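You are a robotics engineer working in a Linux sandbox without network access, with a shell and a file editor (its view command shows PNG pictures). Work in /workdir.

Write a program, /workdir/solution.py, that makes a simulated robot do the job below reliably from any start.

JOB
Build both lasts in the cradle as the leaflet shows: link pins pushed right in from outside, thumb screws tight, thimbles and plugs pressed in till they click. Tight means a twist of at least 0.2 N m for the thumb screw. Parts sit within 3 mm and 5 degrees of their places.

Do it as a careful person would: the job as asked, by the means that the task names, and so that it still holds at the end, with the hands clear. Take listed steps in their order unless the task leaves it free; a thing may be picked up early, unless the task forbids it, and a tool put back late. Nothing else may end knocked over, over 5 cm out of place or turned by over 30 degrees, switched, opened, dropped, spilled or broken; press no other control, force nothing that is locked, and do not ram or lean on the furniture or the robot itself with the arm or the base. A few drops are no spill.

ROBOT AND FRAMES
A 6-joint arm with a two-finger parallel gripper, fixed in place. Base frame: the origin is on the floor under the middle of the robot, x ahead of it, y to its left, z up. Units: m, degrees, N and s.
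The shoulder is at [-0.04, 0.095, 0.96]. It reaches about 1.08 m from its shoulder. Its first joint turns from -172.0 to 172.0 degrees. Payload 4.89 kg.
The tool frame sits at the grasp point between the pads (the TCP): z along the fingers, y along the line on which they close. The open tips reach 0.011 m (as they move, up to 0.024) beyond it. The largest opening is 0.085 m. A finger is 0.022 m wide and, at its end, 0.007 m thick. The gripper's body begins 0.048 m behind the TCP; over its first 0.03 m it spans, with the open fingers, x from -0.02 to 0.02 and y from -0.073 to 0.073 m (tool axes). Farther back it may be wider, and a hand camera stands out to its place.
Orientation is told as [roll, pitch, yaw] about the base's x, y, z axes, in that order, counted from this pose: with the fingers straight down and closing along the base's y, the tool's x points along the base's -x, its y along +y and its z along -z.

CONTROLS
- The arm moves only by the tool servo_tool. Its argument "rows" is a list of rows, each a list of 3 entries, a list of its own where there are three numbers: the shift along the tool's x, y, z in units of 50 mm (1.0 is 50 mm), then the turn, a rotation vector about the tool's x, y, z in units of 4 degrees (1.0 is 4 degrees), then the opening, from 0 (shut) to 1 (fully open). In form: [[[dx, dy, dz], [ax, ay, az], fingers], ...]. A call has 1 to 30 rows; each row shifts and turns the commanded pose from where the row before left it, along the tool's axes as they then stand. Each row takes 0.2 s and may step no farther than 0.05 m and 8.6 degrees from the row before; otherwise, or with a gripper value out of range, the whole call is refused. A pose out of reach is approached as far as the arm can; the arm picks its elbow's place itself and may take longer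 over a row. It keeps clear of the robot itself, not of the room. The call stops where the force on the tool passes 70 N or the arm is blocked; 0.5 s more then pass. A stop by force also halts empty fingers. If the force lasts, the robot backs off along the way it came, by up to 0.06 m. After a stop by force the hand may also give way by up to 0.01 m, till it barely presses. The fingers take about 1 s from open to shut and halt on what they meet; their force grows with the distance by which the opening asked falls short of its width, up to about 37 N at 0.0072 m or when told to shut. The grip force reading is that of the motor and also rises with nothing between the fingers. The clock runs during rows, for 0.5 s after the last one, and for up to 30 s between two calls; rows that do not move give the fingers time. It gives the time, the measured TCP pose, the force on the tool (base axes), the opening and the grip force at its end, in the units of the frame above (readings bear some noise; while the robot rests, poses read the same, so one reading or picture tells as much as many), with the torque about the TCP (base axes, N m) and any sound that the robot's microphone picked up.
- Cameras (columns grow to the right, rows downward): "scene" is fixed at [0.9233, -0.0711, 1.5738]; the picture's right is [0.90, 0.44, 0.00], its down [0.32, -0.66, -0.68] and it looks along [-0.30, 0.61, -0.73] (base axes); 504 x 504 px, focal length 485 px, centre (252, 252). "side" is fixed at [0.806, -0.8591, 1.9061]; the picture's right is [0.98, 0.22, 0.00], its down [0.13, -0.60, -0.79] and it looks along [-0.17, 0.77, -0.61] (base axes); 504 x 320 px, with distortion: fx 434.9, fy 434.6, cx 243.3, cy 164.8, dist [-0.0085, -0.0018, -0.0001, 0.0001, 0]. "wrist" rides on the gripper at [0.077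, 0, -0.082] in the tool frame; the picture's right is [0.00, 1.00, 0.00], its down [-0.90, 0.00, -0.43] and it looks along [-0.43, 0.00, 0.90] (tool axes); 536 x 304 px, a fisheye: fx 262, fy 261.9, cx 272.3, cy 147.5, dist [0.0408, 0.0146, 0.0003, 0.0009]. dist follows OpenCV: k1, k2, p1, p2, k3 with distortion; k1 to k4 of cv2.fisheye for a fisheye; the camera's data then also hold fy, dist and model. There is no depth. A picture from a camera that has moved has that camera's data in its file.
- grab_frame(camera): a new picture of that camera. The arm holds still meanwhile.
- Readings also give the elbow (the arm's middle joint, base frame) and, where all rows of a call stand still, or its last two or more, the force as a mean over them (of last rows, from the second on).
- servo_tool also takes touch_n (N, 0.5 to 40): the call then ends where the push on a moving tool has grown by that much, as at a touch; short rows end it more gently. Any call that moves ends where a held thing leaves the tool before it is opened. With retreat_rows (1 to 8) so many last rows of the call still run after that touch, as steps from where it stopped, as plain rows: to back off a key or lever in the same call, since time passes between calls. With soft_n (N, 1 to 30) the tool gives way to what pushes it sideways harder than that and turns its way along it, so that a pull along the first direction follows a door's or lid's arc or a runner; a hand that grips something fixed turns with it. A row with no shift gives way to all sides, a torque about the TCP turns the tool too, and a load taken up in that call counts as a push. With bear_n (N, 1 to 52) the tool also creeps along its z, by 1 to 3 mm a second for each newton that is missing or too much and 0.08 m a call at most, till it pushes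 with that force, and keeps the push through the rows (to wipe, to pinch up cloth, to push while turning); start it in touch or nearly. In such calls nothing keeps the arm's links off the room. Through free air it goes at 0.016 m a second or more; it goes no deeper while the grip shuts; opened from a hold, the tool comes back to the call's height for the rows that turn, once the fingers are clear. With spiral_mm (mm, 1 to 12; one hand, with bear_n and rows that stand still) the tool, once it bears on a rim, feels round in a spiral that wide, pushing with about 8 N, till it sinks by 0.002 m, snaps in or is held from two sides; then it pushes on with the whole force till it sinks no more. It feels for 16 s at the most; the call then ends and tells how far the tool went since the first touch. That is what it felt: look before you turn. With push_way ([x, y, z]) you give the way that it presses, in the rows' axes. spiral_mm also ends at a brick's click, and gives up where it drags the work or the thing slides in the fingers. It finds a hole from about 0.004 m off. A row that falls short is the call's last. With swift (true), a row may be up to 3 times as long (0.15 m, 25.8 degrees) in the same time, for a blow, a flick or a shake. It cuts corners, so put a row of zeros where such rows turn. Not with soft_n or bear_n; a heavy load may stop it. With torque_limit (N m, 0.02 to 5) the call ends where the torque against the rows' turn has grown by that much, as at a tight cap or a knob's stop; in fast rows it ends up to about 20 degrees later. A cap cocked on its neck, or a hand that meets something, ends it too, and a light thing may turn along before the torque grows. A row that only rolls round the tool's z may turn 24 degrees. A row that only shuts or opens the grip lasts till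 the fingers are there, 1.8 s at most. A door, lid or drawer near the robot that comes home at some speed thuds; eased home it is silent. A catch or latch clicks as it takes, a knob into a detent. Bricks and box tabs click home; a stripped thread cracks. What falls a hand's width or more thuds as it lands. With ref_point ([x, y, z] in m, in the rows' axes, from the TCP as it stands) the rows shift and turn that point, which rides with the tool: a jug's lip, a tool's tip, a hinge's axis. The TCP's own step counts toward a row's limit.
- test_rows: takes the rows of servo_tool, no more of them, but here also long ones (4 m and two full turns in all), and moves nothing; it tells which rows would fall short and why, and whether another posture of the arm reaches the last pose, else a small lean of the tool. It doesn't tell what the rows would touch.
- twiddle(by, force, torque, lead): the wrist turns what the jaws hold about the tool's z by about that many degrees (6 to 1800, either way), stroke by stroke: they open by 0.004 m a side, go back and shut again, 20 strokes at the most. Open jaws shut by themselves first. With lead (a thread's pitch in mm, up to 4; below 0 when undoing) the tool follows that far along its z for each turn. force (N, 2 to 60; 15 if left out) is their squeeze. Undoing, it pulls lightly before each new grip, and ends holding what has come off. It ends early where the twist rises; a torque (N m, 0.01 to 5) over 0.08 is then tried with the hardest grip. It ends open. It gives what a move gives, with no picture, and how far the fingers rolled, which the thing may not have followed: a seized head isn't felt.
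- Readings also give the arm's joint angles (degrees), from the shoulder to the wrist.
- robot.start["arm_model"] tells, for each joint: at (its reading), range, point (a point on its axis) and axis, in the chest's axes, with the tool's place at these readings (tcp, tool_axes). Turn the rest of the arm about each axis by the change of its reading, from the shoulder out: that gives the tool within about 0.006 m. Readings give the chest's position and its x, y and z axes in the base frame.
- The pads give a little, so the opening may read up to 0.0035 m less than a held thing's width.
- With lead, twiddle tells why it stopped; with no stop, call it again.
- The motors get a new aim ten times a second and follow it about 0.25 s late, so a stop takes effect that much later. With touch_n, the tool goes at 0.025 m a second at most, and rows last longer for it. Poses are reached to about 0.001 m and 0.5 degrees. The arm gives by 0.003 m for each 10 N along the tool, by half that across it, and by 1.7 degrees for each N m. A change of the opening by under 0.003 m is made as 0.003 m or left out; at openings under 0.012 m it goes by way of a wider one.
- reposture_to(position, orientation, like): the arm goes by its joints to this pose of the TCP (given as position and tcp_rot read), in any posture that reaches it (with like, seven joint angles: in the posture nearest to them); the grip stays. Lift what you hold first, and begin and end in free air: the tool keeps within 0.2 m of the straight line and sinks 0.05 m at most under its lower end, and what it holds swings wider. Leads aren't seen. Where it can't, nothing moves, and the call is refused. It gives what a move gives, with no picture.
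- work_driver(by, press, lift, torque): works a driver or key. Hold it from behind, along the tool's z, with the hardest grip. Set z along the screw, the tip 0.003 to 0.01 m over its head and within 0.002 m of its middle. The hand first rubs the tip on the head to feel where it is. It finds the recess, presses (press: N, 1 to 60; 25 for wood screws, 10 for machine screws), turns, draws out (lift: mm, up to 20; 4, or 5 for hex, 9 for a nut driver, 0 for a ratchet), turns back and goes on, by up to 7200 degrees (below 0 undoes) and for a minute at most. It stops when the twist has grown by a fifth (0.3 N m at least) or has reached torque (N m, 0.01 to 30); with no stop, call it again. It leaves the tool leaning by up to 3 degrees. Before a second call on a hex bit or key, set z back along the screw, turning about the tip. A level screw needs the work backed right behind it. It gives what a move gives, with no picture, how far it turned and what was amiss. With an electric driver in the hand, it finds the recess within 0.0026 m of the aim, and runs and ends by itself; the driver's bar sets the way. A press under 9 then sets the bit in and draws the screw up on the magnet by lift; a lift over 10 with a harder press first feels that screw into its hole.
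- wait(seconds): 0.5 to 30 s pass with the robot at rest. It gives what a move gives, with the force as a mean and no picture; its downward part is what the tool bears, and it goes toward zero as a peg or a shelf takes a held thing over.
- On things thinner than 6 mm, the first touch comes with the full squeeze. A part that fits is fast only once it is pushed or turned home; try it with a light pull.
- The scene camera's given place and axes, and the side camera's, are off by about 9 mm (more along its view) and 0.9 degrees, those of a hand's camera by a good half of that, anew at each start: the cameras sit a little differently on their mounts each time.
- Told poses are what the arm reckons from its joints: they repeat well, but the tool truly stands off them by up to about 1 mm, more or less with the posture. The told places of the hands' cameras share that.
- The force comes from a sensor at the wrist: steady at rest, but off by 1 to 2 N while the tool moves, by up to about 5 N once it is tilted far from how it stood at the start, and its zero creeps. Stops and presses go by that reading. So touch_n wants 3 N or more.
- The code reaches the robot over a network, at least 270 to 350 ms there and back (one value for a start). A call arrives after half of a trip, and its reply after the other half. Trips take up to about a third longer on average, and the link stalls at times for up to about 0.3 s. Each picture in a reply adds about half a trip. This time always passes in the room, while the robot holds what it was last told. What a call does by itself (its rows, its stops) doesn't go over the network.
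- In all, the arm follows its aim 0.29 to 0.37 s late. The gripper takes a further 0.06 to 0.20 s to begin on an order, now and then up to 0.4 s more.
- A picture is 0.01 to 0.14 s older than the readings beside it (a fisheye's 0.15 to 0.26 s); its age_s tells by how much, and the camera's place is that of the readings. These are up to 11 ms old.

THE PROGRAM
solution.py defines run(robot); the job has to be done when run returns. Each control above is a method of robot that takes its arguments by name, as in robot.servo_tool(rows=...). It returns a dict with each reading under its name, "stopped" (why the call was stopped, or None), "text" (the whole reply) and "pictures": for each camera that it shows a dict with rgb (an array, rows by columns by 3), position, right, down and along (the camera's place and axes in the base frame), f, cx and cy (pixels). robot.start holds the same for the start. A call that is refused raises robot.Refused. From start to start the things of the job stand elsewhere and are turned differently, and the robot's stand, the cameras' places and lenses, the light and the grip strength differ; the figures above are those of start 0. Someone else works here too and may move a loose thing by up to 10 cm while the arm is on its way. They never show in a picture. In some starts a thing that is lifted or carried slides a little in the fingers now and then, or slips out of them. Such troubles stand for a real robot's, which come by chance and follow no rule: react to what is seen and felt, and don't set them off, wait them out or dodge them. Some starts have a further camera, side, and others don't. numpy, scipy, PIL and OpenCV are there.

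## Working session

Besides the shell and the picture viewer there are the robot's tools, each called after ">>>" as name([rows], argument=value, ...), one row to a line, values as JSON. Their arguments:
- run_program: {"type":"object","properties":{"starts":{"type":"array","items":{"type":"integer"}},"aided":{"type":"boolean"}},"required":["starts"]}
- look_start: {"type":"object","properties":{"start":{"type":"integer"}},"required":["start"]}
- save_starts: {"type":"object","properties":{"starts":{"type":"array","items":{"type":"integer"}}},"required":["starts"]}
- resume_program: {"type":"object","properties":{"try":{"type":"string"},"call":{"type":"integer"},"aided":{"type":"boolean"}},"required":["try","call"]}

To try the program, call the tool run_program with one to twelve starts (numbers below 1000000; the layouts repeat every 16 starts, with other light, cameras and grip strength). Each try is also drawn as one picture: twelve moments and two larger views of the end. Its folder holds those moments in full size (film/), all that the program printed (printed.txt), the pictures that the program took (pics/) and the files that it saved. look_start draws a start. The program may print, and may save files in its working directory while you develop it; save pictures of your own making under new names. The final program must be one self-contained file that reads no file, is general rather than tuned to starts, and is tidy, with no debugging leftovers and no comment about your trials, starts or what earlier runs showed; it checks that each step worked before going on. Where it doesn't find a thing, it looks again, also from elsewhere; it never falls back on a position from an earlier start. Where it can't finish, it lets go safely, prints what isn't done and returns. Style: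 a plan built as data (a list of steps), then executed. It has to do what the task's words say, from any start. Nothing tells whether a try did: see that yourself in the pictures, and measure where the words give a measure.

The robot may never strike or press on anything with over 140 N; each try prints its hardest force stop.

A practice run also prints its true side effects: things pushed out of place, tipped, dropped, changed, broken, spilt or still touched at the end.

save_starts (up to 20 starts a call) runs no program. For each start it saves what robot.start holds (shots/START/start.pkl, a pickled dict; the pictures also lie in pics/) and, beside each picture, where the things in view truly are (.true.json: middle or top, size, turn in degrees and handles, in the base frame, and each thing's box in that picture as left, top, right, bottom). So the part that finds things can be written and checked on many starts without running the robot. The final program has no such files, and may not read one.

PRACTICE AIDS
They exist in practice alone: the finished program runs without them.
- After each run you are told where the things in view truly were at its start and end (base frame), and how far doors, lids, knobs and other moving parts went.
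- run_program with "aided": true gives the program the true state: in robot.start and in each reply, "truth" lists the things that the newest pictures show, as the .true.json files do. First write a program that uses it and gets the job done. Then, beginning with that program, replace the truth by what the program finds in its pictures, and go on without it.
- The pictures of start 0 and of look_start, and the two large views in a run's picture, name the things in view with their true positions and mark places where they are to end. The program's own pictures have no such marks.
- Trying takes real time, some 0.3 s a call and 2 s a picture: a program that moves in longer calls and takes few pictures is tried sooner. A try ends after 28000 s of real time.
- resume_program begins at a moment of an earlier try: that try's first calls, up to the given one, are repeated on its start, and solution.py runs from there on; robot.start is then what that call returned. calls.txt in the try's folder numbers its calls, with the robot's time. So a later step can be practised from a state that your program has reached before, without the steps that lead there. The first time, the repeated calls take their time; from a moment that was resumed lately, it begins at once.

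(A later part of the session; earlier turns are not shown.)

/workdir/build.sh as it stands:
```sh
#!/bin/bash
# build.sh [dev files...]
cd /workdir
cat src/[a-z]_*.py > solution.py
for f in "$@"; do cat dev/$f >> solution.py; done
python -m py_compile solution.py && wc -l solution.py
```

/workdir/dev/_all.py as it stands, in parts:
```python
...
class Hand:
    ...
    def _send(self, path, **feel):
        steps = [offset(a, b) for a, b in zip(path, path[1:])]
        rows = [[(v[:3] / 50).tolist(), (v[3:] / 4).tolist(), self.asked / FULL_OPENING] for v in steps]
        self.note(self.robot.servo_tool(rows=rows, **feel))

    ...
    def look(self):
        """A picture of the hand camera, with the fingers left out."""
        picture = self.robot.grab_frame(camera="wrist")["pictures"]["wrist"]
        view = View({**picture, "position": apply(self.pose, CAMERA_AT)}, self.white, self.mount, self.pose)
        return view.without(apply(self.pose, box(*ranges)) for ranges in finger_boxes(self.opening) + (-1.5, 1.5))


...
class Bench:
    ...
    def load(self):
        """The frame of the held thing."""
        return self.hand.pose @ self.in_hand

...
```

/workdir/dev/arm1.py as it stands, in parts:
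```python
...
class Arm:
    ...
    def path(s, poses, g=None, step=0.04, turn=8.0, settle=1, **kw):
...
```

>>> run_program(starts=[59,60,61,62,63,64,65,66,67,68,69,70], aided=false)

```text
start 59: the program ran to its end; ended at 1359 s after 440 calls; force stops 0; side effects: none; picture: runs/035_start59/film.png
truly, at the start (base frame, m): left forepart middle [0.466, 0.784, 0.768], turned 49.0 degrees; heel part middle [0.381, 0.534, 0.787], turned -32.0 degrees; cone block middle [0.48, 0.959, 0.763], turned 72.0 degrees; link plate middle [0.34, 0.627, 0.772], turned 45.0 degrees; link pin middle [0.267, 0.69, 0.774], turned -45.0 degrees; link pin middle [0.299, 0.658, 0.774], turned -45.0 degrees; right forepart middle [0.751, 0.494, 0.768], turned 48.0 degrees; heel part middle [0.629, 0.359, 0.787], turned 34.0 degrees; cone block middle [0.852, 0.361, 0.763], turned 42.0 degrees; link plate middle [0.742, 0.196, 0.772], turned 47.0 degrees; link pin middle [0.667, 0.257, 0.774], turned -43.0 degrees; link pin middle [0.7, 0.225, 0.774], turned -43.0 degrees; thumb screw middle [0.326, 0.747, 0.774], turned -45.0 degrees; steel thimble middle [0.36, 0.714, 0.764], turned -45.0 degrees; size plug middle [0.392, 0.682, 0.763], turned -45.0 degrees; thumb screw middle [0.725, 0.315, 0.774], turned -43.0 degrees
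truly, at the end (base frame, m): left forepart middle [0.562, 0.681, 0.776], turned 45.0 degrees; heel part middle [0.475, 0.596, 0.795], turned 45.0 degrees; cone block middle [0.519, 0.638, 0.82], turned 46.0 degrees; link plate middle [0.508, 0.629, 0.792], turned 46.0 degrees; link pin middle [0.513, 0.65, 0.783], turned -134.0 degrees; link pin middle [0.489, 0.624, 0.783], turned -136.0 degrees; right forepart middle [0.646, 0.598, 0.776], turned 45.0 degrees; heel part middle [0.559, 0.511, 0.795], turned 45.0 degrees; cone block middle [0.603, 0.554, 0.82], turned 46.0 degrees; link plate middle [0.594, 0.544, 0.792], turned 45.0 degrees; link pin middle [0.588, 0.525, 0.783], turned 46.0 degrees; link pin middle [0.614, 0.549, 0.783], turned 44.0 degrees; thumb screw middle [0.541, 0.661, 0.82], turned -70.0 degrees; steel thimble middle [0.466, 0.586, 0.831], turned -44.0 degrees; size plug middle [0.585, 0.701, 0.788], turned -45.0 degrees; thumb screw middle [0.626, 0.577, 0.82], turned -73.0 degrees
Both lasts are built.

start 60: the program ran to its end; ended at 1683 s after 534 calls; force stops 0; side effects: none; picture: runs/035_start60/film.png
truly, at the start (base frame, m): left forepart middle [0.317, 0.45, 0.768], turned -41.0 degrees; heel part middle [0.367, 0.645, 0.787], turned 42.0 degrees; cone block middle [0.313, 0.856, 0.763], turned 42.0 degrees; link plate middle [0.192, 0.705, 0.772], turned 48.0 degrees; link pin middle [0.115, 0.765, 0.774], turned -42.0 degrees; link pin middle [0.149, 0.734, 0.774], turned -42.0 degrees; right forepart middle [0.696, 0.443, 0.768], turned 53.0 degrees; heel part middle [0.509, 0.292, 0.787], turned 41.0 degrees; cone block middle [0.781, 0.352, 0.763], turned 83.0 degrees; link plate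 middle [0.743, 0.122, 0.772], turned 55.0 degrees; link pin middle [0.66, 0.172, 0.774], turned -35.0 degrees; link pin middle [0.698, 0.145, 0.774], turned -35.0 degrees; thumb screw middle [0.172, 0.824, 0.774], turned -42.0 degrees; steel thimble middle [0.207, 0.793, 0.764], turned -42.0 degrees; size plug middle [0.24, 0.762, 0.763], turned -42.0 degrees; thumb screw middle [0.709, 0.238, 0.774], turned -35.0 degrees
truly, at the end (base frame, m): left forepart middle [0.491, 0.61, 0.776], turned 45.0 degrees; heel part middle [0.404, 0.524, 0.795], turned 45.0 degrees; cone block middle [0.448, 0.567, 0.82], turned 45.0 degrees; link plate middle [0.438, 0.558, 0.792], turned 45.0 degrees; link pin middle [0.442, 0.579, 0.783], turned -133.0 degrees; link pin middle [0.418, 0.552, 0.783], turned -136.0 degrees; right forepart middle [0.575, 0.527, 0.776], turned 45.0 degrees; heel part middle [0.489, 0.44, 0.795], turned 45.0 degrees; cone block middle [0.532, 0.483, 0.82], turned 45.0 degrees; link plate middle [0.522, 0.473, 0.792], turned -135.0 degrees; link pin middle [0.517, 0.454, 0.783], turned 46.0 degrees; link pin middle [0.543, 0.478, 0.783], turned 44.0 degrees; thumb screw middle [0.47, 0.59, 0.82], turned -69.0 degrees; steel thimble middle [0.395, 0.514, 0.831], turned 53.0 degrees; size plug middle [0.514, 0.63, 0.788], turned -45.0 degrees; thumb screw middle [0.555, 0.506, 0.82], turned -66.0 degrees
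Trouble: the arm did not get to where it was sent (stopped in row 8: the held thing left the tool; the commanded pose is now the measured one)
Trouble: the arm did not get to where it was sent (stopped in row 25: the held thing left the tool; the commanded pose is now the measured one)
Trouble: the arm did not get to where it was sent (stopped in row 28: the held thing left the tool; the commanded pose is now the measured one)
Both lasts are built.

start 61: the program ran to its end; ended at 1325 s after 437 calls; force stops 0; side effects: none; picture: runs/035_start61/film.png
truly, at the start (base frame, m): left forepart middle [0.49, 0.691, 0.768], turned 45.0 degrees; heel part middle [0.358, 0.579, 0.787], turned 43.0 degrees; cone block middle [0.428, 0.796, 0.763], turned 57.0 degrees; link plate middle [0.262, 0.661, 0.772], turned 40.0 degrees; link pin middle [0.194, 0.73, 0.774], turned -50.0 degrees; link pin middle [0.224, 0.695, 0.774], turned -50.0 degrees; right forepart middle [0.798, 0.395, 0.768], turned 50.0 degrees; heel part middle [0.502, 0.351, 0.787], turned -49.0 degrees; cone block middle [0.898, 0.284, 0.763], turned 22.0 degrees; link plate middle [0.791, 0.084, 0.772], turned 32.0 degrees; link pin middle [0.734, 0.163, 0.774], turned -58.0 degrees; link pin middle [0.758, 0.124, 0.774], turned -58.0 degrees; thumb screw middle [0.258, 0.781, 0.774], turned -50.0 degrees; steel thimble middle [0.288, 0.745, 0.764], turned -50.0 degrees; size plug middle [0.318, 0.711, 0.763], turned -50.0 degrees; thumb screw middle [0.805, 0.204, 0.774], turned -58.0 degrees
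truly, at the end (base frame, m): left forepart middle [0.598, 0.575, 0.776], turned 46.0 degrees; heel part middle [0.511, 0.489, 0.795], turned 45.0 degrees; cone block middle [0.554, 0.532, 0.82], turned 46.0 degrees; link plate middle [0.544, 0.522, 0.792], turned 45.0 degrees; link pin middle [0.549, 0.543, 0.783], turned -133.0 degrees; link pin middle [0.525, 0.517, 0.783], turned -136.0 degrees; right forepart middle [0.681, 0.492, 0.776], turned 46.0 degrees; heel part middle [0.595, 0.405, 0.795], turned 44.0 degrees; cone block middle [0.639, 0.447, 0.82], turned 46.0 degrees; link plate middle [0.629, 0.438, 0.792], turned 45.0 degrees; link pin middle [0.623, 0.418, 0.783], turned 46.0 degrees; link pin middle [0.65, 0.442, 0.783], turned 44.0 degrees; thumb screw middle [0.577, 0.555, 0.82], turned -71.0 degrees; steel thimble middle [0.501, 0.479, 0.831], turned -44.0 degrees; size plug middle [0.62, 0.595, 0.788], turned -44.0 degrees; thumb screw middle [0.662, 0.47, 0.82], turned -65.0 degrees
Both lasts are built.

start 62: the program ran to its end; ended at 1450 s after 463 calls; force stops 0; side effects: none; picture: runs/035_start62/film.png
truly, at the start (base frame, m): left forepart middle [0.344, 0.815, 0.768], turned 50.0 degrees; heel part middle [0.196, 0.654, 0.787], turned 49.0 degrees; cone block middle [0.225, 0.886, 0.763], turned 19.0 degrees; link plate middle [0.079, 0.755, 0.772], turned 40.0 degrees; link pin middle [0.011, 0.824, 0.774], turned -50.0 degrees; link pin middle [0.041, 0.789, 0.774], turned -50.0 degrees; right forepart middle [0.628, 0.505, 0.768], turned 39.0 degrees; heel part middle [0.316, 0.439, 0.787], turned 137.0 degrees; cone block middle [0.71, 0.434, 0.763], turned 46.0 degrees; link plate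 middle [0.622, 0.221, 0.772], turned 38.0 degrees; link pin middle [0.557, 0.294, 0.774], turned -52.0 degrees; link pin middle [0.585, 0.257, 0.774], turned -52.0 degrees; thumb screw middle [0.076, 0.875, 0.774], turned -50.0 degrees; steel thimble middle [0.106, 0.839, 0.764], turned -50.0 degrees; size plug middle [0.135, 0.805, 0.763], turned -50.0 degrees; thumb screw middle [0.624, 0.342, 0.774], turned -52.0 degrees
truly, at the end (base frame, m): left forepart middle [0.421, 0.681, 0.776], turned 45.0 degrees; heel part middle [0.334, 0.595, 0.795], turned 45.0 degrees; cone block middle [0.378, 0.638, 0.82], turned 46.0 degrees; link plate middle [0.367, 0.628, 0.792], turned 45.0 degrees; link pin middle [0.372, 0.65, 0.783], turned -133.0 degrees; link pin middle [0.348, 0.623, 0.783], turned -136.0 degrees; right forepart middle [0.505, 0.598, 0.776], turned 44.0 degrees; heel part middle [0.418, 0.511, 0.795], turned 45.0 degrees; cone block middle [0.462, 0.554, 0.82], turned 44.0 degrees; link plate middle [0.452, 0.544, 0.792], turned 45.0 degrees; link pin middle [0.446, 0.525, 0.783], turned 46.0 degrees; link pin middle [0.473, 0.549, 0.783], turned 43.0 degrees; thumb screw middle [0.4, 0.661, 0.82], turned -68.0 degrees; steel thimble middle [0.324, 0.586, 0.831], turned -46.0 degrees; size plug middle [0.444, 0.701, 0.788], turned -45.0 degrees; thumb screw middle [0.485, 0.577, 0.82], turned -68.0 degrees
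Trouble: the fingers did not close on the right forepart
Both lasts are built.

start 63: the program ran to its end; ended at 1342 s after 443 calls; force stops 0; side effects: none; picture: runs/035_start63/film.png
truly, at the start (base frame, m): left forepart middle [0.405, 0.825, 0.768], turned 39.0 degrees; heel part middle [0.321, 0.524, 0.787], turned -61.0 degrees; cone block middle [0.292, 0.87, 0.763], turned 51.0 degrees; link plate middle [0.182, 0.72, 0.772], turned 52.0 degrees; link pin middle [0.102, 0.774, 0.774], turned -38.0 degrees; link pin middle [0.138, 0.746, 0.774], turned -38.0 degrees; right forepart middle [0.668, 0.463, 0.768], turned 43.0 degrees; heel part middle [0.452, 0.4, 0.787], turned -30.0 degrees; cone block middle [0.802, 0.397, 0.763], turned 9.0 degrees; link plate middle [0.71, 0.197, 0.772], turned 54.0 degrees; link pin middle [0.627, 0.248, 0.774], turned -36.0 degrees; link pin middle [0.665, 0.221, 0.774], turned -36.0 degrees; thumb screw middle [0.155, 0.837, 0.774], turned -38.0 degrees; steel thimble middle [0.192, 0.808, 0.764], turned -38.0 degrees; size plug middle [0.227, 0.78, 0.763], turned -38.0 degrees; thumb screw middle [0.677, 0.313, 0.774], turned -36.0 degrees
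truly, at the end (base frame, m): left forepart middle [0.492, 0.681, 0.776], turned 45.0 degrees; heel part middle [0.405, 0.595, 0.795], turned 46.0 degrees; cone block middle [0.448, 0.637, 0.82], turned 46.0 degrees; link plate middle [0.438, 0.628, 0.792], turned 46.0 degrees; link pin middle [0.442, 0.649, 0.783], turned -133.0 degrees; link pin middle [0.418, 0.623, 0.783], turned -136.0 degrees; right forepart middle [0.575, 0.598, 0.776], turned 45.0 degrees; heel part middle [0.489, 0.51, 0.795], turned 45.0 degrees; cone block middle [0.533, 0.552, 0.82], turned 46.0 degrees; link plate middle [0.522, 0.543, 0.792], turned 45.0 degrees; link pin middle [0.517, 0.523, 0.783], turned 45.0 degrees; link pin middle [0.543, 0.548, 0.783], turned 44.0 degrees; thumb screw middle [0.471, 0.661, 0.82], turned -70.0 degrees; steel thimble middle [0.395, 0.585, 0.831], turned -44.0 degrees; size plug middle [0.514, 0.701, 0.788], turned -45.0 degrees; thumb screw middle [0.555, 0.576, 0.82], turned -74.0 degrees
Both lasts are built.

start 64: the program ran to its end; ended at 1433 s after 461 calls; force stops 0; side effects: none; picture: runs/035_start64/film.png
truly, at the start (base frame, m): left forepart middle [0.4, 0.735, 0.768], turned 54.0 degrees; heel part middle [0.326, 0.596, 0.787], turned -124.0 degrees; cone block middle [0.487, 0.946, 0.763], turned 17.0 degrees; link plate middle [0.229, 0.708, 0.772], turned 46.0 degrees; link pin middle [0.155, 0.77, 0.774], turned -44.0 degrees; link pin middle [0.188, 0.738, 0.774], turned -44.0 degrees; right forepart middle [0.72, 0.463, 0.768], turned 48.0 degrees; heel part middle [0.393, 0.495, 0.787], turned -26.0 degrees; cone block middle [0.913, 0.476, 0.763], turned 29.0 degrees; link plate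 middle [0.807, 0.213, 0.772], turned 55.0 degrees; link pin middle [0.724, 0.263, 0.774], turned -35.0 degrees; link pin middle [0.761, 0.237, 0.774], turned -35.0 degrees; thumb screw middle [0.214, 0.827, 0.774], turned -44.0 degrees; steel thimble middle [0.247, 0.795, 0.764], turned -44.0 degrees; size plug middle [0.28, 0.763, 0.763], turned -44.0 degrees; thumb screw middle [0.774, 0.329, 0.774], turned -35.0 degrees
truly, at the end (base frame, m): left forepart middle [0.562, 0.682, 0.776], turned 45.0 degrees; heel part middle [0.475, 0.595, 0.795], turned 45.0 degrees; cone block middle [0.519, 0.638, 0.82], turned 45.0 degrees; link plate middle [0.508, 0.629, 0.792], turned 45.0 degrees; right forepart middle [0.645, 0.598, 0.776], turned 46.0 degrees; heel part middle [0.559, 0.511, 0.795], turned 44.0 degrees; cone block middle [0.604, 0.553, 0.82], turned 46.0 degrees; link plate middle [0.593, 0.544, 0.792], turned 45.0 degrees; link pin middle [0.587, 0.524, 0.783], turned 46.0 degrees; link pin middle [0.615, 0.549, 0.783], turned 44.0 degrees; thumb screw middle [0.541, 0.662, 0.82], turned -68.0 degrees; steel thimble middle [0.465, 0.586, 0.831], turned -45.0 degrees; size plug middle [0.585, 0.701, 0.788], turned -46.0 degrees; thumb screw middle [0.626, 0.577, 0.82], turned -67.0 degrees; steel thimble middle [0.55, 0.501, 0.831], turned -45.0 degrees; size plug middle [0.665, 0.621, 0.788], turned -44.0 degrees
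Both lasts are built.

start 65: the program ran to its end; ended at 1432 s after 445 calls; force stops 0; side effects: none; picture: runs/035_start65/film.png
truly, at the start (base frame, m): left forepart middle [0.365, 0.751, 0.768], turned 54.0 degrees; heel part middle [0.228, 0.633, 0.787], turned 48.0 degrees; cone block middle [0.265, 0.864, 0.763], turned 69.0 degrees; link plate middle [0.14, 0.673, 0.772], turned 43.0 degrees; link pin middle [0.068, 0.738, 0.774], turned -47.0 degrees; link pin middle [0.1, 0.705, 0.774], turned -47.0 degrees; right forepart middle [0.65, 0.45, 0.768], turned 53.0 degrees; heel part middle [0.534, 0.324, 0.787], turned 30.0 degrees; cone block middle [0.79, 0.401, 0.763], turned 55.0 degrees; link plate middle [0.718, 0.164, 0.772], turned 56.0 degrees; link pin middle [0.634, 0.212, 0.774], turned -34.0 degrees; link pin middle [0.672, 0.186, 0.774], turned -34.0 degrees; thumb screw middle [0.13, 0.793, 0.774], turned -47.0 degrees; steel thimble middle [0.162, 0.759, 0.764], turned -47.0 degrees; size plug middle [0.193, 0.726, 0.763], turned -47.0 degrees; thumb screw middle [0.682, 0.278, 0.774], turned -34.0 degrees
truly, at the end (base frame, m): left forepart middle [0.457, 0.646, 0.776], turned 46.0 degrees; heel part middle [0.369, 0.559, 0.795], turned 45.0 degrees; cone block middle [0.413, 0.602, 0.82], turned 46.0 degrees; link plate middle [0.403, 0.593, 0.792], turned 46.0 degrees; link pin middle [0.408, 0.614, 0.783], turned -133.0 degrees; link pin middle [0.383, 0.587, 0.783], turned -136.0 degrees; right forepart middle [0.54, 0.563, 0.776], turned 46.0 degrees; heel part middle [0.453, 0.475, 0.795], turned 45.0 degrees; cone block middle [0.497, 0.518, 0.82], turned 46.0 degrees; link plate middle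 [0.487, 0.509, 0.792], turned 45.0 degrees; link pin middle [0.481, 0.488, 0.783], turned 45.0 degrees; link pin middle [0.509, 0.514, 0.783], turned 44.0 degrees; thumb screw middle [0.436, 0.626, 0.82], turned -83.0 degrees; steel thimble middle [0.359, 0.55, 0.831], turned -48.0 degrees; size plug middle [0.479, 0.666, 0.788], turned -45.0 degrees; thumb screw middle [0.52, 0.542, 0.82], turned -68.0 degrees
Both lasts are built.

start 66: the program ran to its end; ended at 1617 s after 515 calls; force stops 0; side effects: none; picture: runs/035_start66/film.png
truly, at the start (base frame, m): left forepart middle [0.521, 0.71, 0.768], turned 58.0 degrees; heel part middle [0.39, 0.597, 0.787], turned 43.0 degrees; cone block middle [0.495, 0.856, 0.763], turned 45.0 degrees; link plate middle [0.257, 0.643, 0.772], turned 43.0 degrees; link pin middle [0.186, 0.709, 0.774], turned -47.0 degrees; link pin middle [0.217, 0.675, 0.774], turned -47.0 degrees; right forepart middle [0.77, 0.374, 0.768], turned 38.0 degrees; heel part middle [0.395, 0.443, 0.787], turned 157.0 degrees; cone block middle [0.918, 0.336, 0.763], turned 56.0 degrees; link plate middle [0.822, 0.115, 0.772], turned 43.0 degrees; link pin middle [0.751, 0.181, 0.774], turned -47.0 degrees; link pin middle [0.782, 0.147, 0.774], turned -47.0 degrees; thumb screw middle [0.248, 0.763, 0.774], turned -47.0 degrees; steel thimble middle [0.28, 0.728, 0.764], turned -47.0 degrees; size plug middle [0.311, 0.695, 0.763], turned -47.0 degrees; thumb screw middle [0.813, 0.235, 0.774], turned -47.0 degrees
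truly, at the end (base frame, m): left forepart middle [0.598, 0.576, 0.776], turned 45.0 degrees; heel part middle [0.51, 0.489, 0.795], turned 45.0 degrees; cone block middle [0.554, 0.532, 0.82], turned 45.0 degrees; link plate middle [0.544, 0.523, 0.792], turned 45.0 degrees; link pin middle [0.548, 0.544, 0.783], turned -133.0 degrees; link pin middle [0.525, 0.517, 0.783], turned -136.0 degrees; right forepart middle [0.681, 0.493, 0.776], turned 45.0 degrees; heel part middle [0.595, 0.405, 0.795], turned 45.0 degrees; cone block middle [0.638, 0.448, 0.82], turned 45.0 degrees; link plate middle [0.629, 0.439, 0.792], turned 45.0 degrees; link pin middle [0.623, 0.419, 0.783], turned 46.0 degrees; link pin middle [0.65, 0.443, 0.783], turned 44.0 degrees; thumb screw middle [0.577, 0.556, 0.82], turned -68.0 degrees; steel thimble middle [0.501, 0.48, 0.831], turned -45.0 degrees; size plug middle [0.62, 0.596, 0.788], turned -44.0 degrees; thumb screw middle [0.661, 0.471, 0.82], turned 179.0 degrees
Trouble: the arm did not get to where it was sent (stopped in row 16: the held thing left the tool; the commanded pose is now the measured one)
Trouble: the arm did not get to where it was sent (stopped in row 6: the held thing left the tool; the commanded pose is now the measured one)
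Both lasts are built.

start 67: the program ran to its end; ended at 3880 s after 1059 calls; force stops 0; side effects: none; picture: runs/035_start67/film.png
truly, at the start (base frame, m): left forepart middle [0.444, 0.773, 0.768], turned 51.0 degrees; heel part middle [0.368, 0.636, 0.787], turned 33.0 degrees; cone block middle [0.37, 0.842, 0.763], turned 52.0 degrees; link plate middle [0.216, 0.718, 0.772], turned 41.0 degrees; link pin middle [0.146, 0.786, 0.774], turned -49.0 degrees; link pin middle [0.177, 0.751, 0.774], turned -49.0 degrees; right forepart middle [0.719, 0.439, 0.768], turned 46.0 degrees; heel part middle [0.591, 0.336, 0.787], turned 154.0 degrees; cone block middle [0.891, 0.496, 0.763], turned 32.0 degrees; link plate middle [0.759, 0.175, 0.772], turned 65.0 degrees; link pin middle [0.668, 0.209, 0.774], turned -25.0 degrees; link pin middle [0.71, 0.189, 0.774], turned -25.0 degrees; thumb screw middle [0.21, 0.838, 0.774], turned -49.0 degrees; steel thimble middle [0.241, 0.803, 0.764], turned -49.0 degrees; size plug middle [0.271, 0.769, 0.763], turned -49.0 degrees; thumb screw middle [0.705, 0.282, 0.774], turned -25.0 degrees
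truly, at the end (base frame, m): left forepart middle [0.528, 0.647, 0.776], turned 45.0 degrees; heel part middle [0.439, 0.56, 0.795], turned 44.0 degrees; cone block middle [0.484, 0.603, 0.824], turned 44.0 degrees; link plate middle [0.474, 0.595, 0.792], turned 44.0 degrees; link pin middle [0.478, 0.615, 0.783], turned -133.0 degrees; link pin middle [0.454, 0.588, 0.783], turned -135.0 degrees; right forepart middle [0.61, 0.563, 0.776], turned 45.0 degrees; heel part middle [0.523, 0.475, 0.795], turned 45.0 degrees; cone block middle [0.891, 0.496, 0.763], turned 32.0 degrees; link plate middle [0.557, 0.509, 0.792], turned 45.0 degrees; link pin middle [0.551, 0.489, 0.783], turned 46.0 degrees; link pin middle [0.578, 0.513, 0.783], turned 44.0 degrees; thumb screw middle [0.21, 0.838, 0.774], turned -49.0 degrees; steel thimble middle [0.241, 0.803, 0.764], turned -49.0 degrees; size plug middle [0.27, 0.769, 0.763], turned -49.0 degrees; thumb screw middle [0.705, 0.282, 0.774], turned -25.0 degrees
Trouble: the arm did not get to where it was sent (None)
Trouble: the cone block slipped out of the fingers
Trouble: not found: cone block
Trouble: not found: cone block
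Trouble: not found: cone block
Trouble: not found: cone block
Not done: set on the left cone block; set on the right cone block; tighten the left thumb screw; tighten the right thumb screw; press in the left plug; press in the right plug; press in the left thimble; press in the right thimble; square up the left last; square up the right last

start 68: the program ran to its end; ended at 1561 s after 511 calls; force stops 0; side effects: none; picture: runs/035_start68/film.png
truly, at the start (base frame, m): left forepart middle [0.399, 0.784, 0.768], turned 43.0 degrees; heel part middle [0.293, 0.684, 0.787], turned 54.0 degrees; cone block middle [0.3, 0.888, 0.763], turned 49.0 degrees; link plate middle [0.189, 0.723, 0.772], turned 40.0 degrees; link pin middle [0.122, 0.792, 0.774], turned -50.0 degrees; link pin middle [0.151, 0.757, 0.774], turned -50.0 degrees; right forepart middle [0.677, 0.497, 0.768], turned 36.0 degrees; heel part middle [0.386, 0.435, 0.787], turned -51.0 degrees; cone block middle [0.822, 0.444, 0.763], turned 72.0 degrees; link plate middle [0.675, 0.204, 0.772], turned 25.0 degrees; link pin middle [0.628, 0.289, 0.774], turned -65.0 degrees; link pin middle [0.647, 0.247, 0.774], turned -65.0 degrees; thumb screw middle [0.187, 0.843, 0.774], turned -50.0 degrees; steel thimble middle [0.217, 0.807, 0.764], turned -50.0 degrees; size plug middle [0.246, 0.772, 0.763], turned -50.0 degrees; thumb screw middle [0.704, 0.32, 0.774], turned -65.0 degrees
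truly, at the end (base frame, m): left forepart middle [0.492, 0.682, 0.776], turned 45.0 degrees; heel part middle [0.405, 0.595, 0.795], turned 45.0 degrees; cone block middle [0.448, 0.639, 0.82], turned 46.0 degrees; link plate middle [0.438, 0.63, 0.792], turned 45.0 degrees; link pin middle [0.442, 0.65, 0.783], turned -133.0 degrees; link pin middle [0.419, 0.624, 0.783], turned -136.0 degrees; right forepart middle [0.575, 0.598, 0.776], turned 45.0 degrees; heel part middle [0.488, 0.511, 0.795], turned 45.0 degrees; cone block middle [0.532, 0.553, 0.82], turned 46.0 degrees; link plate middle [0.522, 0.544, 0.792], turned 45.0 degrees; link pin middle [0.516, 0.525, 0.783], turned 47.0 degrees; link pin middle [0.543, 0.549, 0.783], turned 44.0 degrees; thumb screw middle [0.47, 0.662, 0.82], turned -67.0 degrees; steel thimble middle [0.396, 0.586, 0.831], turned -45.0 degrees; size plug middle [0.514, 0.702, 0.788], turned -46.0 degrees; thumb screw middle [0.555, 0.577, 0.82], turned -65.0 degrees
Trouble: the arm did not get to where it was sent (stopped in row 7: the held thing left the tool; the commanded pose is now the measured one)
Trouble: the heel part is not where it was
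Trouble: the arm did not get to where it was sent (stopped in row 20: the held thing left the tool; the commanded pose is now the measured one)
Both lasts are built.

start 69: the program ran to its end; ended at 1612 s after 523 calls; force stops 0; side effects: none; picture: runs/035_start69/film.png
truly, at the start (base frame, m): left forepart middle [0.416, 0.822, 0.768], turned 41.0 degrees; heel part middle [0.267, 0.701, 0.787], turned 69.0 degrees; cone block middle [0.299, 0.886, 0.763], turned 19.0 degrees; link plate middle [0.139, 0.748, 0.772], turned 38.0 degrees; link pin middle [0.075, 0.82, 0.774], turned -52.0 degrees; link pin middle [0.103, 0.784, 0.774], turned -52.0 degrees; right forepart middle [0.704, 0.506, 0.768], turned 51.0 degrees; heel part middle [0.485, 0.372, 0.787], turned 150.0 degrees; cone block middle [0.795, 0.389, 0.763], turned 57.0 degrees; link plate middle [0.657, 0.251, 0.772], turned 51.0 degrees; link pin middle [0.578, 0.306, 0.774], turned -39.0 degrees; link pin middle [0.614, 0.277, 0.774], turned -39.0 degrees; thumb screw middle [0.141, 0.868, 0.774], turned -52.0 degrees; steel thimble middle [0.17, 0.831, 0.764], turned -52.0 degrees; size plug middle [0.197, 0.795, 0.763], turned -52.0 degrees; thumb screw middle [0.631, 0.368, 0.774], turned -39.0 degrees
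truly, at the end (base frame, m): left forepart middle [0.491, 0.682, 0.776], turned 46.0 degrees; heel part middle [0.404, 0.595, 0.795], turned 45.0 degrees; cone block middle [0.448, 0.637, 0.82], turned 46.0 degrees; link plate middle [0.437, 0.628, 0.792], turned 45.0 degrees; link pin middle [0.442, 0.649, 0.783], turned -133.0 degrees; link pin middle [0.418, 0.623, 0.783], turned -136.0 degrees; right forepart middle [0.574, 0.598, 0.776], turned 46.0 degrees; heel part middle [0.489, 0.51, 0.795], turned 45.0 degrees; cone block middle [0.533, 0.553, 0.82], turned 46.0 degrees; link plate middle [0.523, 0.544, 0.792], turned 45.0 degrees; link pin middle [0.517, 0.524, 0.783], turned 46.0 degrees; link pin middle [0.544, 0.548, 0.783], turned 45.0 degrees; thumb screw middle [0.47, 0.661, 0.82], turned -81.0 degrees; steel thimble middle [0.395, 0.586, 0.831], turned -44.0 degrees; size plug middle [0.514, 0.702, 0.788], turned -44.0 degrees; thumb screw middle [0.555, 0.576, 0.82], turned -78.0 degrees
Trouble: the arm did not get to where it was sent (stopped in row 24: the held thing left the tool; the commanded pose is now the measured one)
Both lasts are built.

start 70: the program ran to its end; ended at 1395 s after 446 calls; force stops 0; side effects: none; picture: runs/035_start70/film.png
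truly, at the start (base frame, m): left forepart middle [0.219, 0.702, 0.768], turned 36.0 degrees; heel part middle [0.139, 0.576, 0.787], turned 135.0 degrees; cone block middle [0.374, 0.846, 0.763], turned 52.0 degrees; link plate middle [0.088, 0.714, 0.772], turned 49.0 degrees; link pin middle [0.01, 0.771, 0.774], turned -41.0 degrees; link pin middle [0.045, 0.741, 0.774], turned -41.0 degrees; right forepart middle [0.601, 0.484, 0.768], turned 45.0 degrees; heel part middle [0.474, 0.325, 0.787], turned 42.0 degrees; cone block middle [0.668, 0.391, 0.763], turned 37.0 degrees; link plate middle [0.579, 0.182, 0.772], turned 37.0 degrees; link pin middle [0.515, 0.255, 0.774], turned -53.0 degrees; link pin middle [0.543, 0.218, 0.774], turned -53.0 degrees; thumb screw middle [0.065, 0.832, 0.774], turned -41.0 degrees; steel thimble middle [0.101, 0.801, 0.764], turned -41.0 degrees; size plug middle [0.135, 0.772, 0.763], turned -41.0 degrees; thumb screw middle [0.582, 0.302, 0.774], turned -53.0 degrees
truly, at the end (base frame, m): left forepart middle [0.386, 0.646, 0.776], turned 45.0 degrees; heel part middle [0.299, 0.559, 0.795], turned 45.0 degrees; cone block middle [0.342, 0.603, 0.82], turned 45.0 degrees; link plate middle [0.332, 0.594, 0.792], turned 46.0 degrees; link pin middle [0.337, 0.615, 0.783], turned -134.0 degrees; link pin middle [0.312, 0.587, 0.783], turned -135.0 degrees; right forepart middle [0.469, 0.562, 0.776], turned 45.0 degrees; heel part middle [0.383, 0.475, 0.795], turned 45.0 degrees; cone block middle [0.427, 0.518, 0.82], turned 46.0 degrees; link plate middle [0.417, 0.508, 0.792], turned 45.0 degrees; link pin middle [0.411, 0.489, 0.783], turned 46.0 degrees; link pin middle [0.438, 0.513, 0.783], turned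 43.0 degrees; thumb screw middle [0.365, 0.627, 0.82], turned -74.0 degrees; steel thimble middle [0.29, 0.55, 0.831], turned -28.0 degrees; size plug middle [0.409, 0.666, 0.788], turned -46.0 degrees; thumb screw middle [0.449, 0.541, 0.82], turned -64.0 degrees
Trouble: the arm did not get to where it was sent (stopped in row 10: the held thing left the tool; the commanded pose is now the measured one)
Both lasts are built.
```

View /workdir/runs/035_start67/film.png

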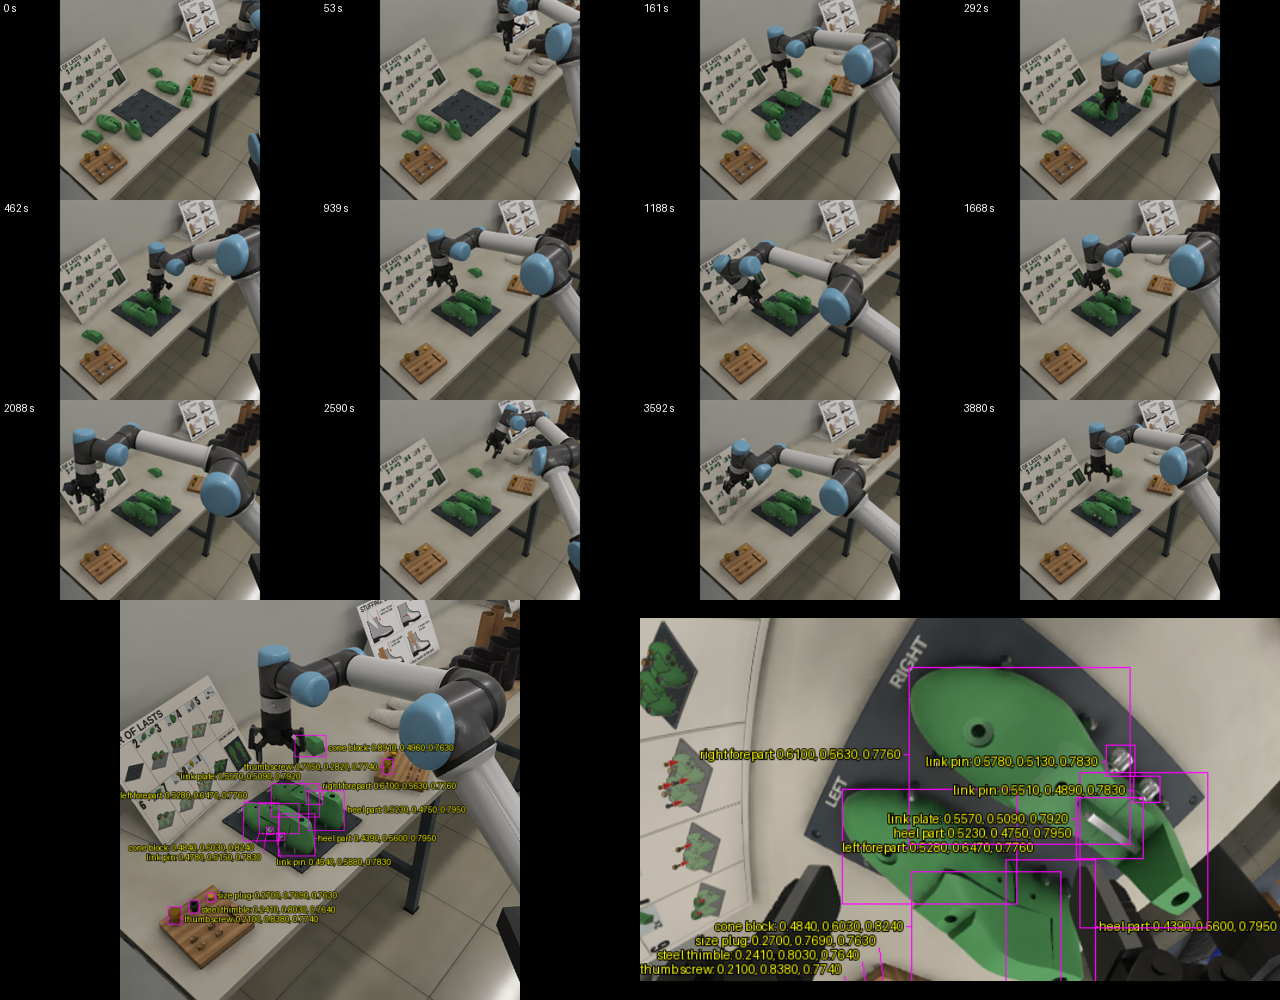

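```bash
cd /workdir; sed -n '200,300p' runs/035_start67/calls.txt | tr '\n' ';' | sed 's/servo_tool/S/g; s/grab_frame/G/g'; ls runs/035_start67/pics | grep png | tr '\n' ' ' | cut -c1-2500
```

```text
200 549.7 s S;201 550.0 s G;202 555.2 s S;203 555.5 s G;204 561.4 s S;205 563.0 s S;206 569.7 s S;207 570.0 s G;208 571.8 s S;209 573.4 s S;210 575.0 s S;211 581.9 s S;212 584.3 s S;213 585.6 s S;214 587.8 s S;215 593.4 s S;216 593.7 s G;217 596.7 s S;218 600.4 s S;219 606.4 s S;220 608.0 s S;221 610.9 s S;222 611.2 s G;223 616.2 s S;224 616.6 s G;225 622.5 s S;226 624.1 s S;227 630.5 s S;228 630.9 s G;229 632.6 s S;230 639.5 s S;231 641.9 s S;232 643.4 s S;233 645.8 s S;234 651.5 s S;235 651.8 s G;236 654.8 s S;237 658.5 s S;238 663.3 s S;239 664.8 s S;240 667.8 s S;241 668.1 s G;242 673.1 s S;243 673.4 s G;244 679.4 s S;245 681.1 s S;246 687.6 s S;247 687.9 s G;248 689.7 s S;249 691.2 s S;250 698.2 s S;251 700.7 s S;252 702.3 s S;253 704.4 s S;254 710.0 s S;255 710.3 s G;256 713.3 s S;257 717.0 s S;258 721.4 s S;259 723.0 s S;260 725.9 s S;261 726.3 s G;262 730.8 s S;263 731.2 s G;264 736.7 s S;265 738.5 s S;266 738.8 s G;267 745.2 s S;268 745.6 s G;269 747.5 s S;270 749.5 s S;271 751.0 s S;272 755.2 s S;273 755.5 s G;274 759.7 s S;275 760.1 s G;276 764.4 s S;277 764.7 s G;278 769.1 s S;279 769.4 s G;280 773.5 s S;281 773.9 s G;282 780.5 s S;283 780.9 s G;284 785.2 s S;285 785.5 s G;286 790.1 s S;287 790.4 s G;288 794.3 s S;289 794.6 s G;290 799.4 s S;291 799.7 s G;292 804.0 s S;293 804.4 s G;294 829.6 s S;295 832.6 s S;296 832.9 s G;297 837.3 s S;298 837.6 s G;299 842.1 s S;300 842.5 s G;000_scene.png 000_side.png 000_wrist.png 003_wrist.png 005_wrist.png 008_wrist.png 011_wrist.png 014_wrist.png 016_wrist.png 019_wrist.png 022_wrist.png 024_wrist.png 027_wrist.png 029_wrist.png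 032_wrist.png 035_wrist.png 039_wrist.png 042_wrist.png 053_wrist.png 055_wrist.png 059_wrist.png 069_wrist.png 072_wrist.png 074_wrist.png 077_wrist.png 079_wrist.png 082_wrist.png 084_wrist.png 087_wrist.png 089_wrist.png 092_wrist.png 094_wrist.png 097_wrist.png 1001_wrist.png 1003_wrist.png 1005_wrist.png 1007_wrist.png 1009_wrist.png 1011_wrist.png 1013_wrist.png 1015_wrist.png 1019_wrist.png 1021_wrist.png 1023_wrist.png 1025_wrist.png 1027_wrist.png 1029_wrist.png 1032_wrist.png 1034_wrist.png 1036_wrist.png 1038_wrist.png 1040_wrist.png 1042_wrist.png 1045_wrist.png 1047_wrist.png 1049_wrist.png 1051_wrist.png 1053_wrist.png 1055_wrist.png 1058_wrist.png 1060_wrist.png 1063_wrist.png 1065_wrist.png 1067_wrist.png 1069_wrist.png 1071_wrist.png 1073_wrist.png 1075_wrist.png 1077_wrist.png 1079_wrist.png 1081_wrist.png 1083_wrist.png 1085_wrist.png 1087_wrist.png 1089_wrist.png 108_wrist.png 1091_wrist.png 1094_wrist.png 1096_wrist.png 1098_wrist.png 1100_wrist.png 1102_wrist.png 1104_wrist.png 1107_wrist.png 1109_wrist.png 1112_wrist.png 1114_wrist.png 1116_wrist.png 1118_wrist.png 111_wrist.png 1121_wrist.png 1123_wrist.png 1125_wrist.png 1127_wrist.png 1129_wrist.png 1131_wrist.png 114_wrist.png 120_wrist.png 123_wrist.png 126_wrist.png 129_wrist.png 137_wrist.png 139_wrist.png 146_wrist.png 148_wrist.png 151_wrist.png 154_wrist.png 163_wrist.png 165_wrist.png 171_wrist.png 174_wrist.png 178_wrist.png 185_wrist.png 191_wrist.png 194_wrist.png 199_wrist.png 209_wrist.png 215_wrist.png 218_wrist.png 222_wrist.png 233_wrist.png 239_wrist.png 242_wrist.png 246_wrist.png 256_wrist.png 262_wrist.png 264_wrist.png 269_wrist.png 277_wrist.png 283_wrist.png 285_wrist.png 290_wrist.png 298_wrist.png 305_wrist.png 307_wrist.png 310_wrist.png 312_wrist.png 317_wrist.png 319_wrist.png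 322_wrist.png 324_wrist.png 326_wrist.png 328_wrist.png 330_wrist.png 332_wrist.png 334_wrist.png 336_wrist.png 338_wrist.png 342_wrist.png 344_wrist.png 346_wrist.png 348_wrist.png 350_wrist.png 352_wrist.png 356_wrist.png 358_wrist.png 360_wrist.png 362_wrist.png 364_wrist.png 366_wrist.png 370_wrist.png 372_wrist.png 374_wrist.png 376_wrist.png 378_wrist.png 380_wrist.png 383_wrist.png 385_wrist.png 387_wrist.png 389_wrist.png 391_wrist.png 393_wrist.png 395_wrist.png 397_wrist.png 399_
```

```bash
cd /workdir/runs/035_start67; ls pics | grep png | sed 's/_wrist.png//' | sort -n | awk '$1>255 && $1<400' | tr '\n' ' '; echo; grep -c . calls.txt; sed -n '255,345p' calls.txt | awk '{printf "%s %s %s;", $1,$2,substr($4,1,1)}'; echo; cat pics/305_wrist.json; python - <<'E'
import json,glob,os
fs=sorted(glob.glob('pics/*_wrist.json'),key=lambda f:int(os.path.basename(f).split('_')[0]))
import re
calls=[l.split() for l in open('calls.txt')]
G=[c[0] for c in calls if 'grab_frame' in c[-1]]
for f,g in zip(fs[1:],G):
    if 240<int(g)<345: print(g,os.path.basename(f), [round(x,3) for x in json.load(open(f))['position']])
E
```

```text
256 262 264 269 277 283 285 290 298 305 307 310 312 317 319 322 324 326 328 330 332 334 336 338 342 344 346 348 350 352 356 358 360 362 364 366 370 372 374 376 378 380 383 385 387 389 391 393 395 397 399 
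1059
255 710.3 g;256 713.3 s;257 717.0 s;258 721.4 s;259 723.0 s;260 725.9 s;261 726.3 g;262 730.8 s;263 731.2 g;264 736.7 s;265 738.5 s;266 738.8 g;267 745.2 s;268 745.6 g;269 747.5 s;270 749.5 s;271 751.0 s;272 755.2 s;273 755.5 g;274 759.7 s;275 760.1 g;276 764.4 s;277 764.7 g;278 769.1 s;279 769.4 g;280 773.5 s;281 773.9 g;282 780.5 s;283 780.9 g;284 785.2 s;285 785.5 g;286 790.1 s;287 790.4 g;288 794.3 s;289 794.6 g;290 799.4 s;291 799.7 g;292 804.0 s;293 804.4 g;294 829.6 s;295 832.6 s;296 832.9 g;297 837.3 s;298 837.6 g;299 842.1 s;300 842.5 g;301 846.2 s;302 846.5 g;303 851.3 s;304 851.6 g;305 855.9 s;306 856.3 g;307 884.1 s;308 887.1 s;309 887.4 g;310 891.8 s;311 892.1 g;312 896.6 s;313 897.0 g;314 900.9 s;315 901.3 g;316 906.0 s;317 906.4 g;318 910.7 s;319 911.1 g;320 939.5 s;321 942.4 s;322 942.8 g;323 947.1 s;324 947.5 g;325 952.0 s;326 952.4 g;327 955.9 s;328 956.2 g;329 960.8 s;330 961.2 g;331 965.5 s;332 965.8 g;333 990.9 s;334 991.3 g;335 996.8 s;336 997.1 g;337 1001.5 s;338 1001.8 g;339 1006.1 s;340 1006.5 g;341 1012.0 s;342 1012.3 g;343 1019.3 s;344 1019.6 g;345 1024.2 s;
{"position": [0.5438, 0.4949, 0.9647], "right": [-0.7085, 0.7057, -0.0016], "down": [0.694, 0.6972, 0.1799], "along": [0.1281, 0.1263, -0.9837], "f": 262.0, "cx": 272.3, "cy": 147.5, "fy": 261.9, "dist": [0.0408, 0.0146, 0.0003, 0.0009], "model": "fisheye", "age_s": 0.216}241 283_wrist.json [0.459, 0.58, 0.964]
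243 285_wrist.json [0.623, 0.111, 0.971]
247 290_wrist.json [0.669, 0.371, 0.88]
255 298_wrist.json [0.543, 0.495, 0.965]
261 305_wrist.json [0.544, 0.495, 0.965]
263 307_wrist.json [0.314, 0.77, 0.95]
266 310_wrist.json [0.314, 0.769, 0.851]
268 312_wrist.json [0.42, 0.54, 0.962]
273 317_wrist.json [0.288, 0.688, 1.113]
275 319_wrist.json [0.228, 0.749, 1.113]
277 322_wrist.json [0.422, 0.458, 1.114]
279 324_wrist.json [0.714, 0.264, 1.114]
281 326_wrist.json [0.652, 0.324, 1.113]
283 328_wrist.json [0.453, 0.709, 1.024]
285 330_wrist.json [0.346, 0.645, 1.009]
287 332_wrist.json [0.371, 0.499, 1.002]
289 334_wrist.json [0.471, 0.599, 1.054]
291 336_wrist.json [0.519, 0.474, 1.01]
293 338_wrist.json [0.582, 0.58, 1.024]
296 342_wrist.json [0.41, 0.773, 0.968]
298 344_wrist.json [0.304, 0.709, 0.958]
300 346_wrist.json [0.329, 0.562, 0.954]
302 348_wrist.json [0.415, 0.648, 0.998]
304 350_wrist.json [0.476, 0.537, 0.959]
306 352_wrist.json [0.539, 0.644, 0.969]
309 356_wrist.json [0.51, 0.681, 0.969]
311 358_wrist.json [0.404, 0.616, 0.958]
313 360_wrist.json [0.428, 0.47, 0.954]
315 362_wrist.json [0.527, 0.57, 1.002]
317 364_wrist.json [0.575, 0.446, 0.96]
319 366_wrist.json [0.639, 0.552, 0.969]
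322 370_wrist.json [0.481, 0.766, 1.008]
324 372_wrist.json [0.375, 0.702, 0.993]
326 374_wrist.json [0.399, 0.556, 0.986]
328 376_wrist.json [0.472, 0.629, 1.035]
330 378_wrist.json [0.546, 0.53, 0.993]
332 380_wrist.json [0.61, 0.638, 1.009]
334 383_wrist.json [0.342, 0.684, 1.113]
336 385_wrist.json [0.224, 0.802, 1.112]
338 387_wrist.json [0.421, 0.458, 1.114]
340 389_wrist.json [0.765, 0.259, 1.115]
342 391_wrist.json [0.647, 0.377, 1.113]
344 393_wrist.json [0.718, 0.589, 0.928]
```

```bash
cd /workdir/runs/035_start67; python - <<'E'
import cv2,numpy as np
ims=[cv2.imread(f'pics/{n}_wrist.png') for n in (310,312,328,330,332,334,336,338)]
rows=[np.hstack(ims[i:i+2]) for i in range(0,8,2)]
cv2.imwrite('/tmp/v.png',np.vstack(rows))
E
```

```text
(no output)
```

View /tmp/v.png

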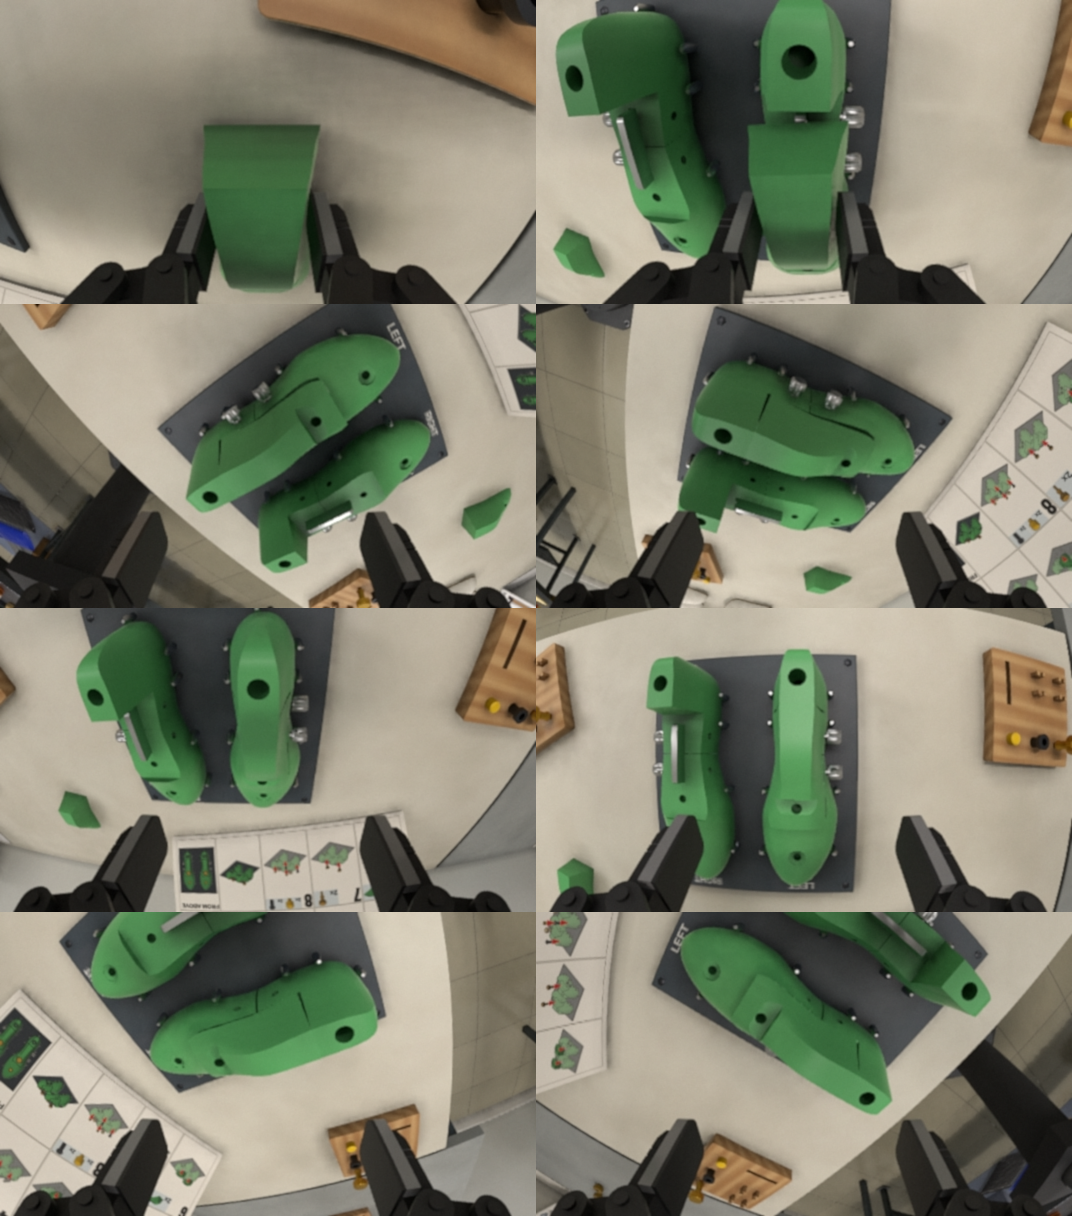

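```bash
cd /workdir; awk '{printf "%s", ($4 ~ /grab/)?"G":"s"; if (NR%50==0) printf " %d\n", NR}' runs/035_start67/calls.txt | head -7; echo "STOP=13; ATTEMPTS=2" > dev/cfg.py; ./build.sh spy.py trace.py cfg.py
```

```text
sGsGsGsGsGsGsGsGsGsGsGsGsGssGsGsssssssGsGssGssssss 50
sGsGsGsGsGsGsGsGsGsGsGsGssssssssGssGsGsssssGsGssGs 100
GssssssGsGsssssGsGssGsGsssssssGsGsssssGsGsssGsssss 150
GsssssGsGssssGssssssssGsssssGsGsssGsssssssssGsssss 200
GsGsssGssssssssGsssssGsGsssGssssssGsssssGsGsssGsss 250
ssssGsssssGsGssGsGssssGsGsGsGsGsGsGsGsGsGsGssGsGsG 300
sGsGsGssGsGsGsGsGsGssGsGsGsGsGsGsGsGsGsGsGsGsGsGsG 350
2040 solution.py
```

>>> run_program(starts=[67], aided=true)

```text
start 67: the program ran to its end; ended at 649 s after 243 calls; force stops 0; side effects: none; picture: runs/036_start67/film.png
truly, at the start (base frame, m): left forepart middle [0.444, 0.773, 0.768], turned 51.0 degrees; heel part middle [0.368, 0.636, 0.787], turned 33.0 degrees; cone block middle [0.37, 0.842, 0.763], turned 52.0 degrees; link plate middle [0.216, 0.718, 0.772], turned 41.0 degrees; link pin middle [0.146, 0.786, 0.774], turned -49.0 degrees; link pin middle [0.177, 0.751, 0.774], turned -49.0 degrees; right forepart middle [0.719, 0.439, 0.768], turned 46.0 degrees; heel part middle [0.591, 0.336, 0.787], turned 154.0 degrees; cone block middle [0.891, 0.496, 0.763], turned 32.0 degrees; link plate middle [0.759, 0.175, 0.772], turned 65.0 degrees; link pin middle [0.668, 0.209, 0.774], turned -25.0 degrees; link pin middle [0.71, 0.189, 0.774], turned -25.0 degrees; thumb screw middle [0.21, 0.838, 0.774], turned -49.0 degrees; steel thimble middle [0.241, 0.803, 0.764], turned -49.0 degrees; size plug middle [0.271, 0.769, 0.763], turned -49.0 degrees; thumb screw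 middle [0.705, 0.282, 0.774], turned -25.0 degrees
truly, at the end (base frame, m): left forepart middle [0.528, 0.646, 0.776], turned 45.0 degrees; heel part middle [0.439, 0.56, 0.795], turned 45.0 degrees; cone block middle [0.483, 0.603, 0.821], turned 45.0 degrees; link plate middle [0.474, 0.594, 0.792], turned 45.0 degrees; link pin middle [0.478, 0.615, 0.783], turned -134.0 degrees; link pin middle [0.454, 0.588, 0.783], turned -137.0 degrees; right forepart middle [0.61, 0.563, 0.776], turned 45.0 degrees; heel part middle [0.524, 0.475, 0.795], turned 46.0 degrees; cone block middle [0.891, 0.496, 0.763], turned 32.0 degrees; link plate middle [0.558, 0.51, 0.792], turned 46.0 degrees; link pin middle [0.552, 0.49, 0.783], turned 47.0 degrees; link pin middle [0.578, 0.514, 0.783], turned 43.0 degrees; thumb screw middle [0.21, 0.838, 0.774], turned -49.0 degrees; steel thimble middle [0.241, 0.803, 0.764], turned -49.0 degrees; size plug middle [0.27, 0.769, 0.763], turned -49.0 degrees; thumb screw middle [0.705, 0.282, 0.774], turned -25.0 degrees
```

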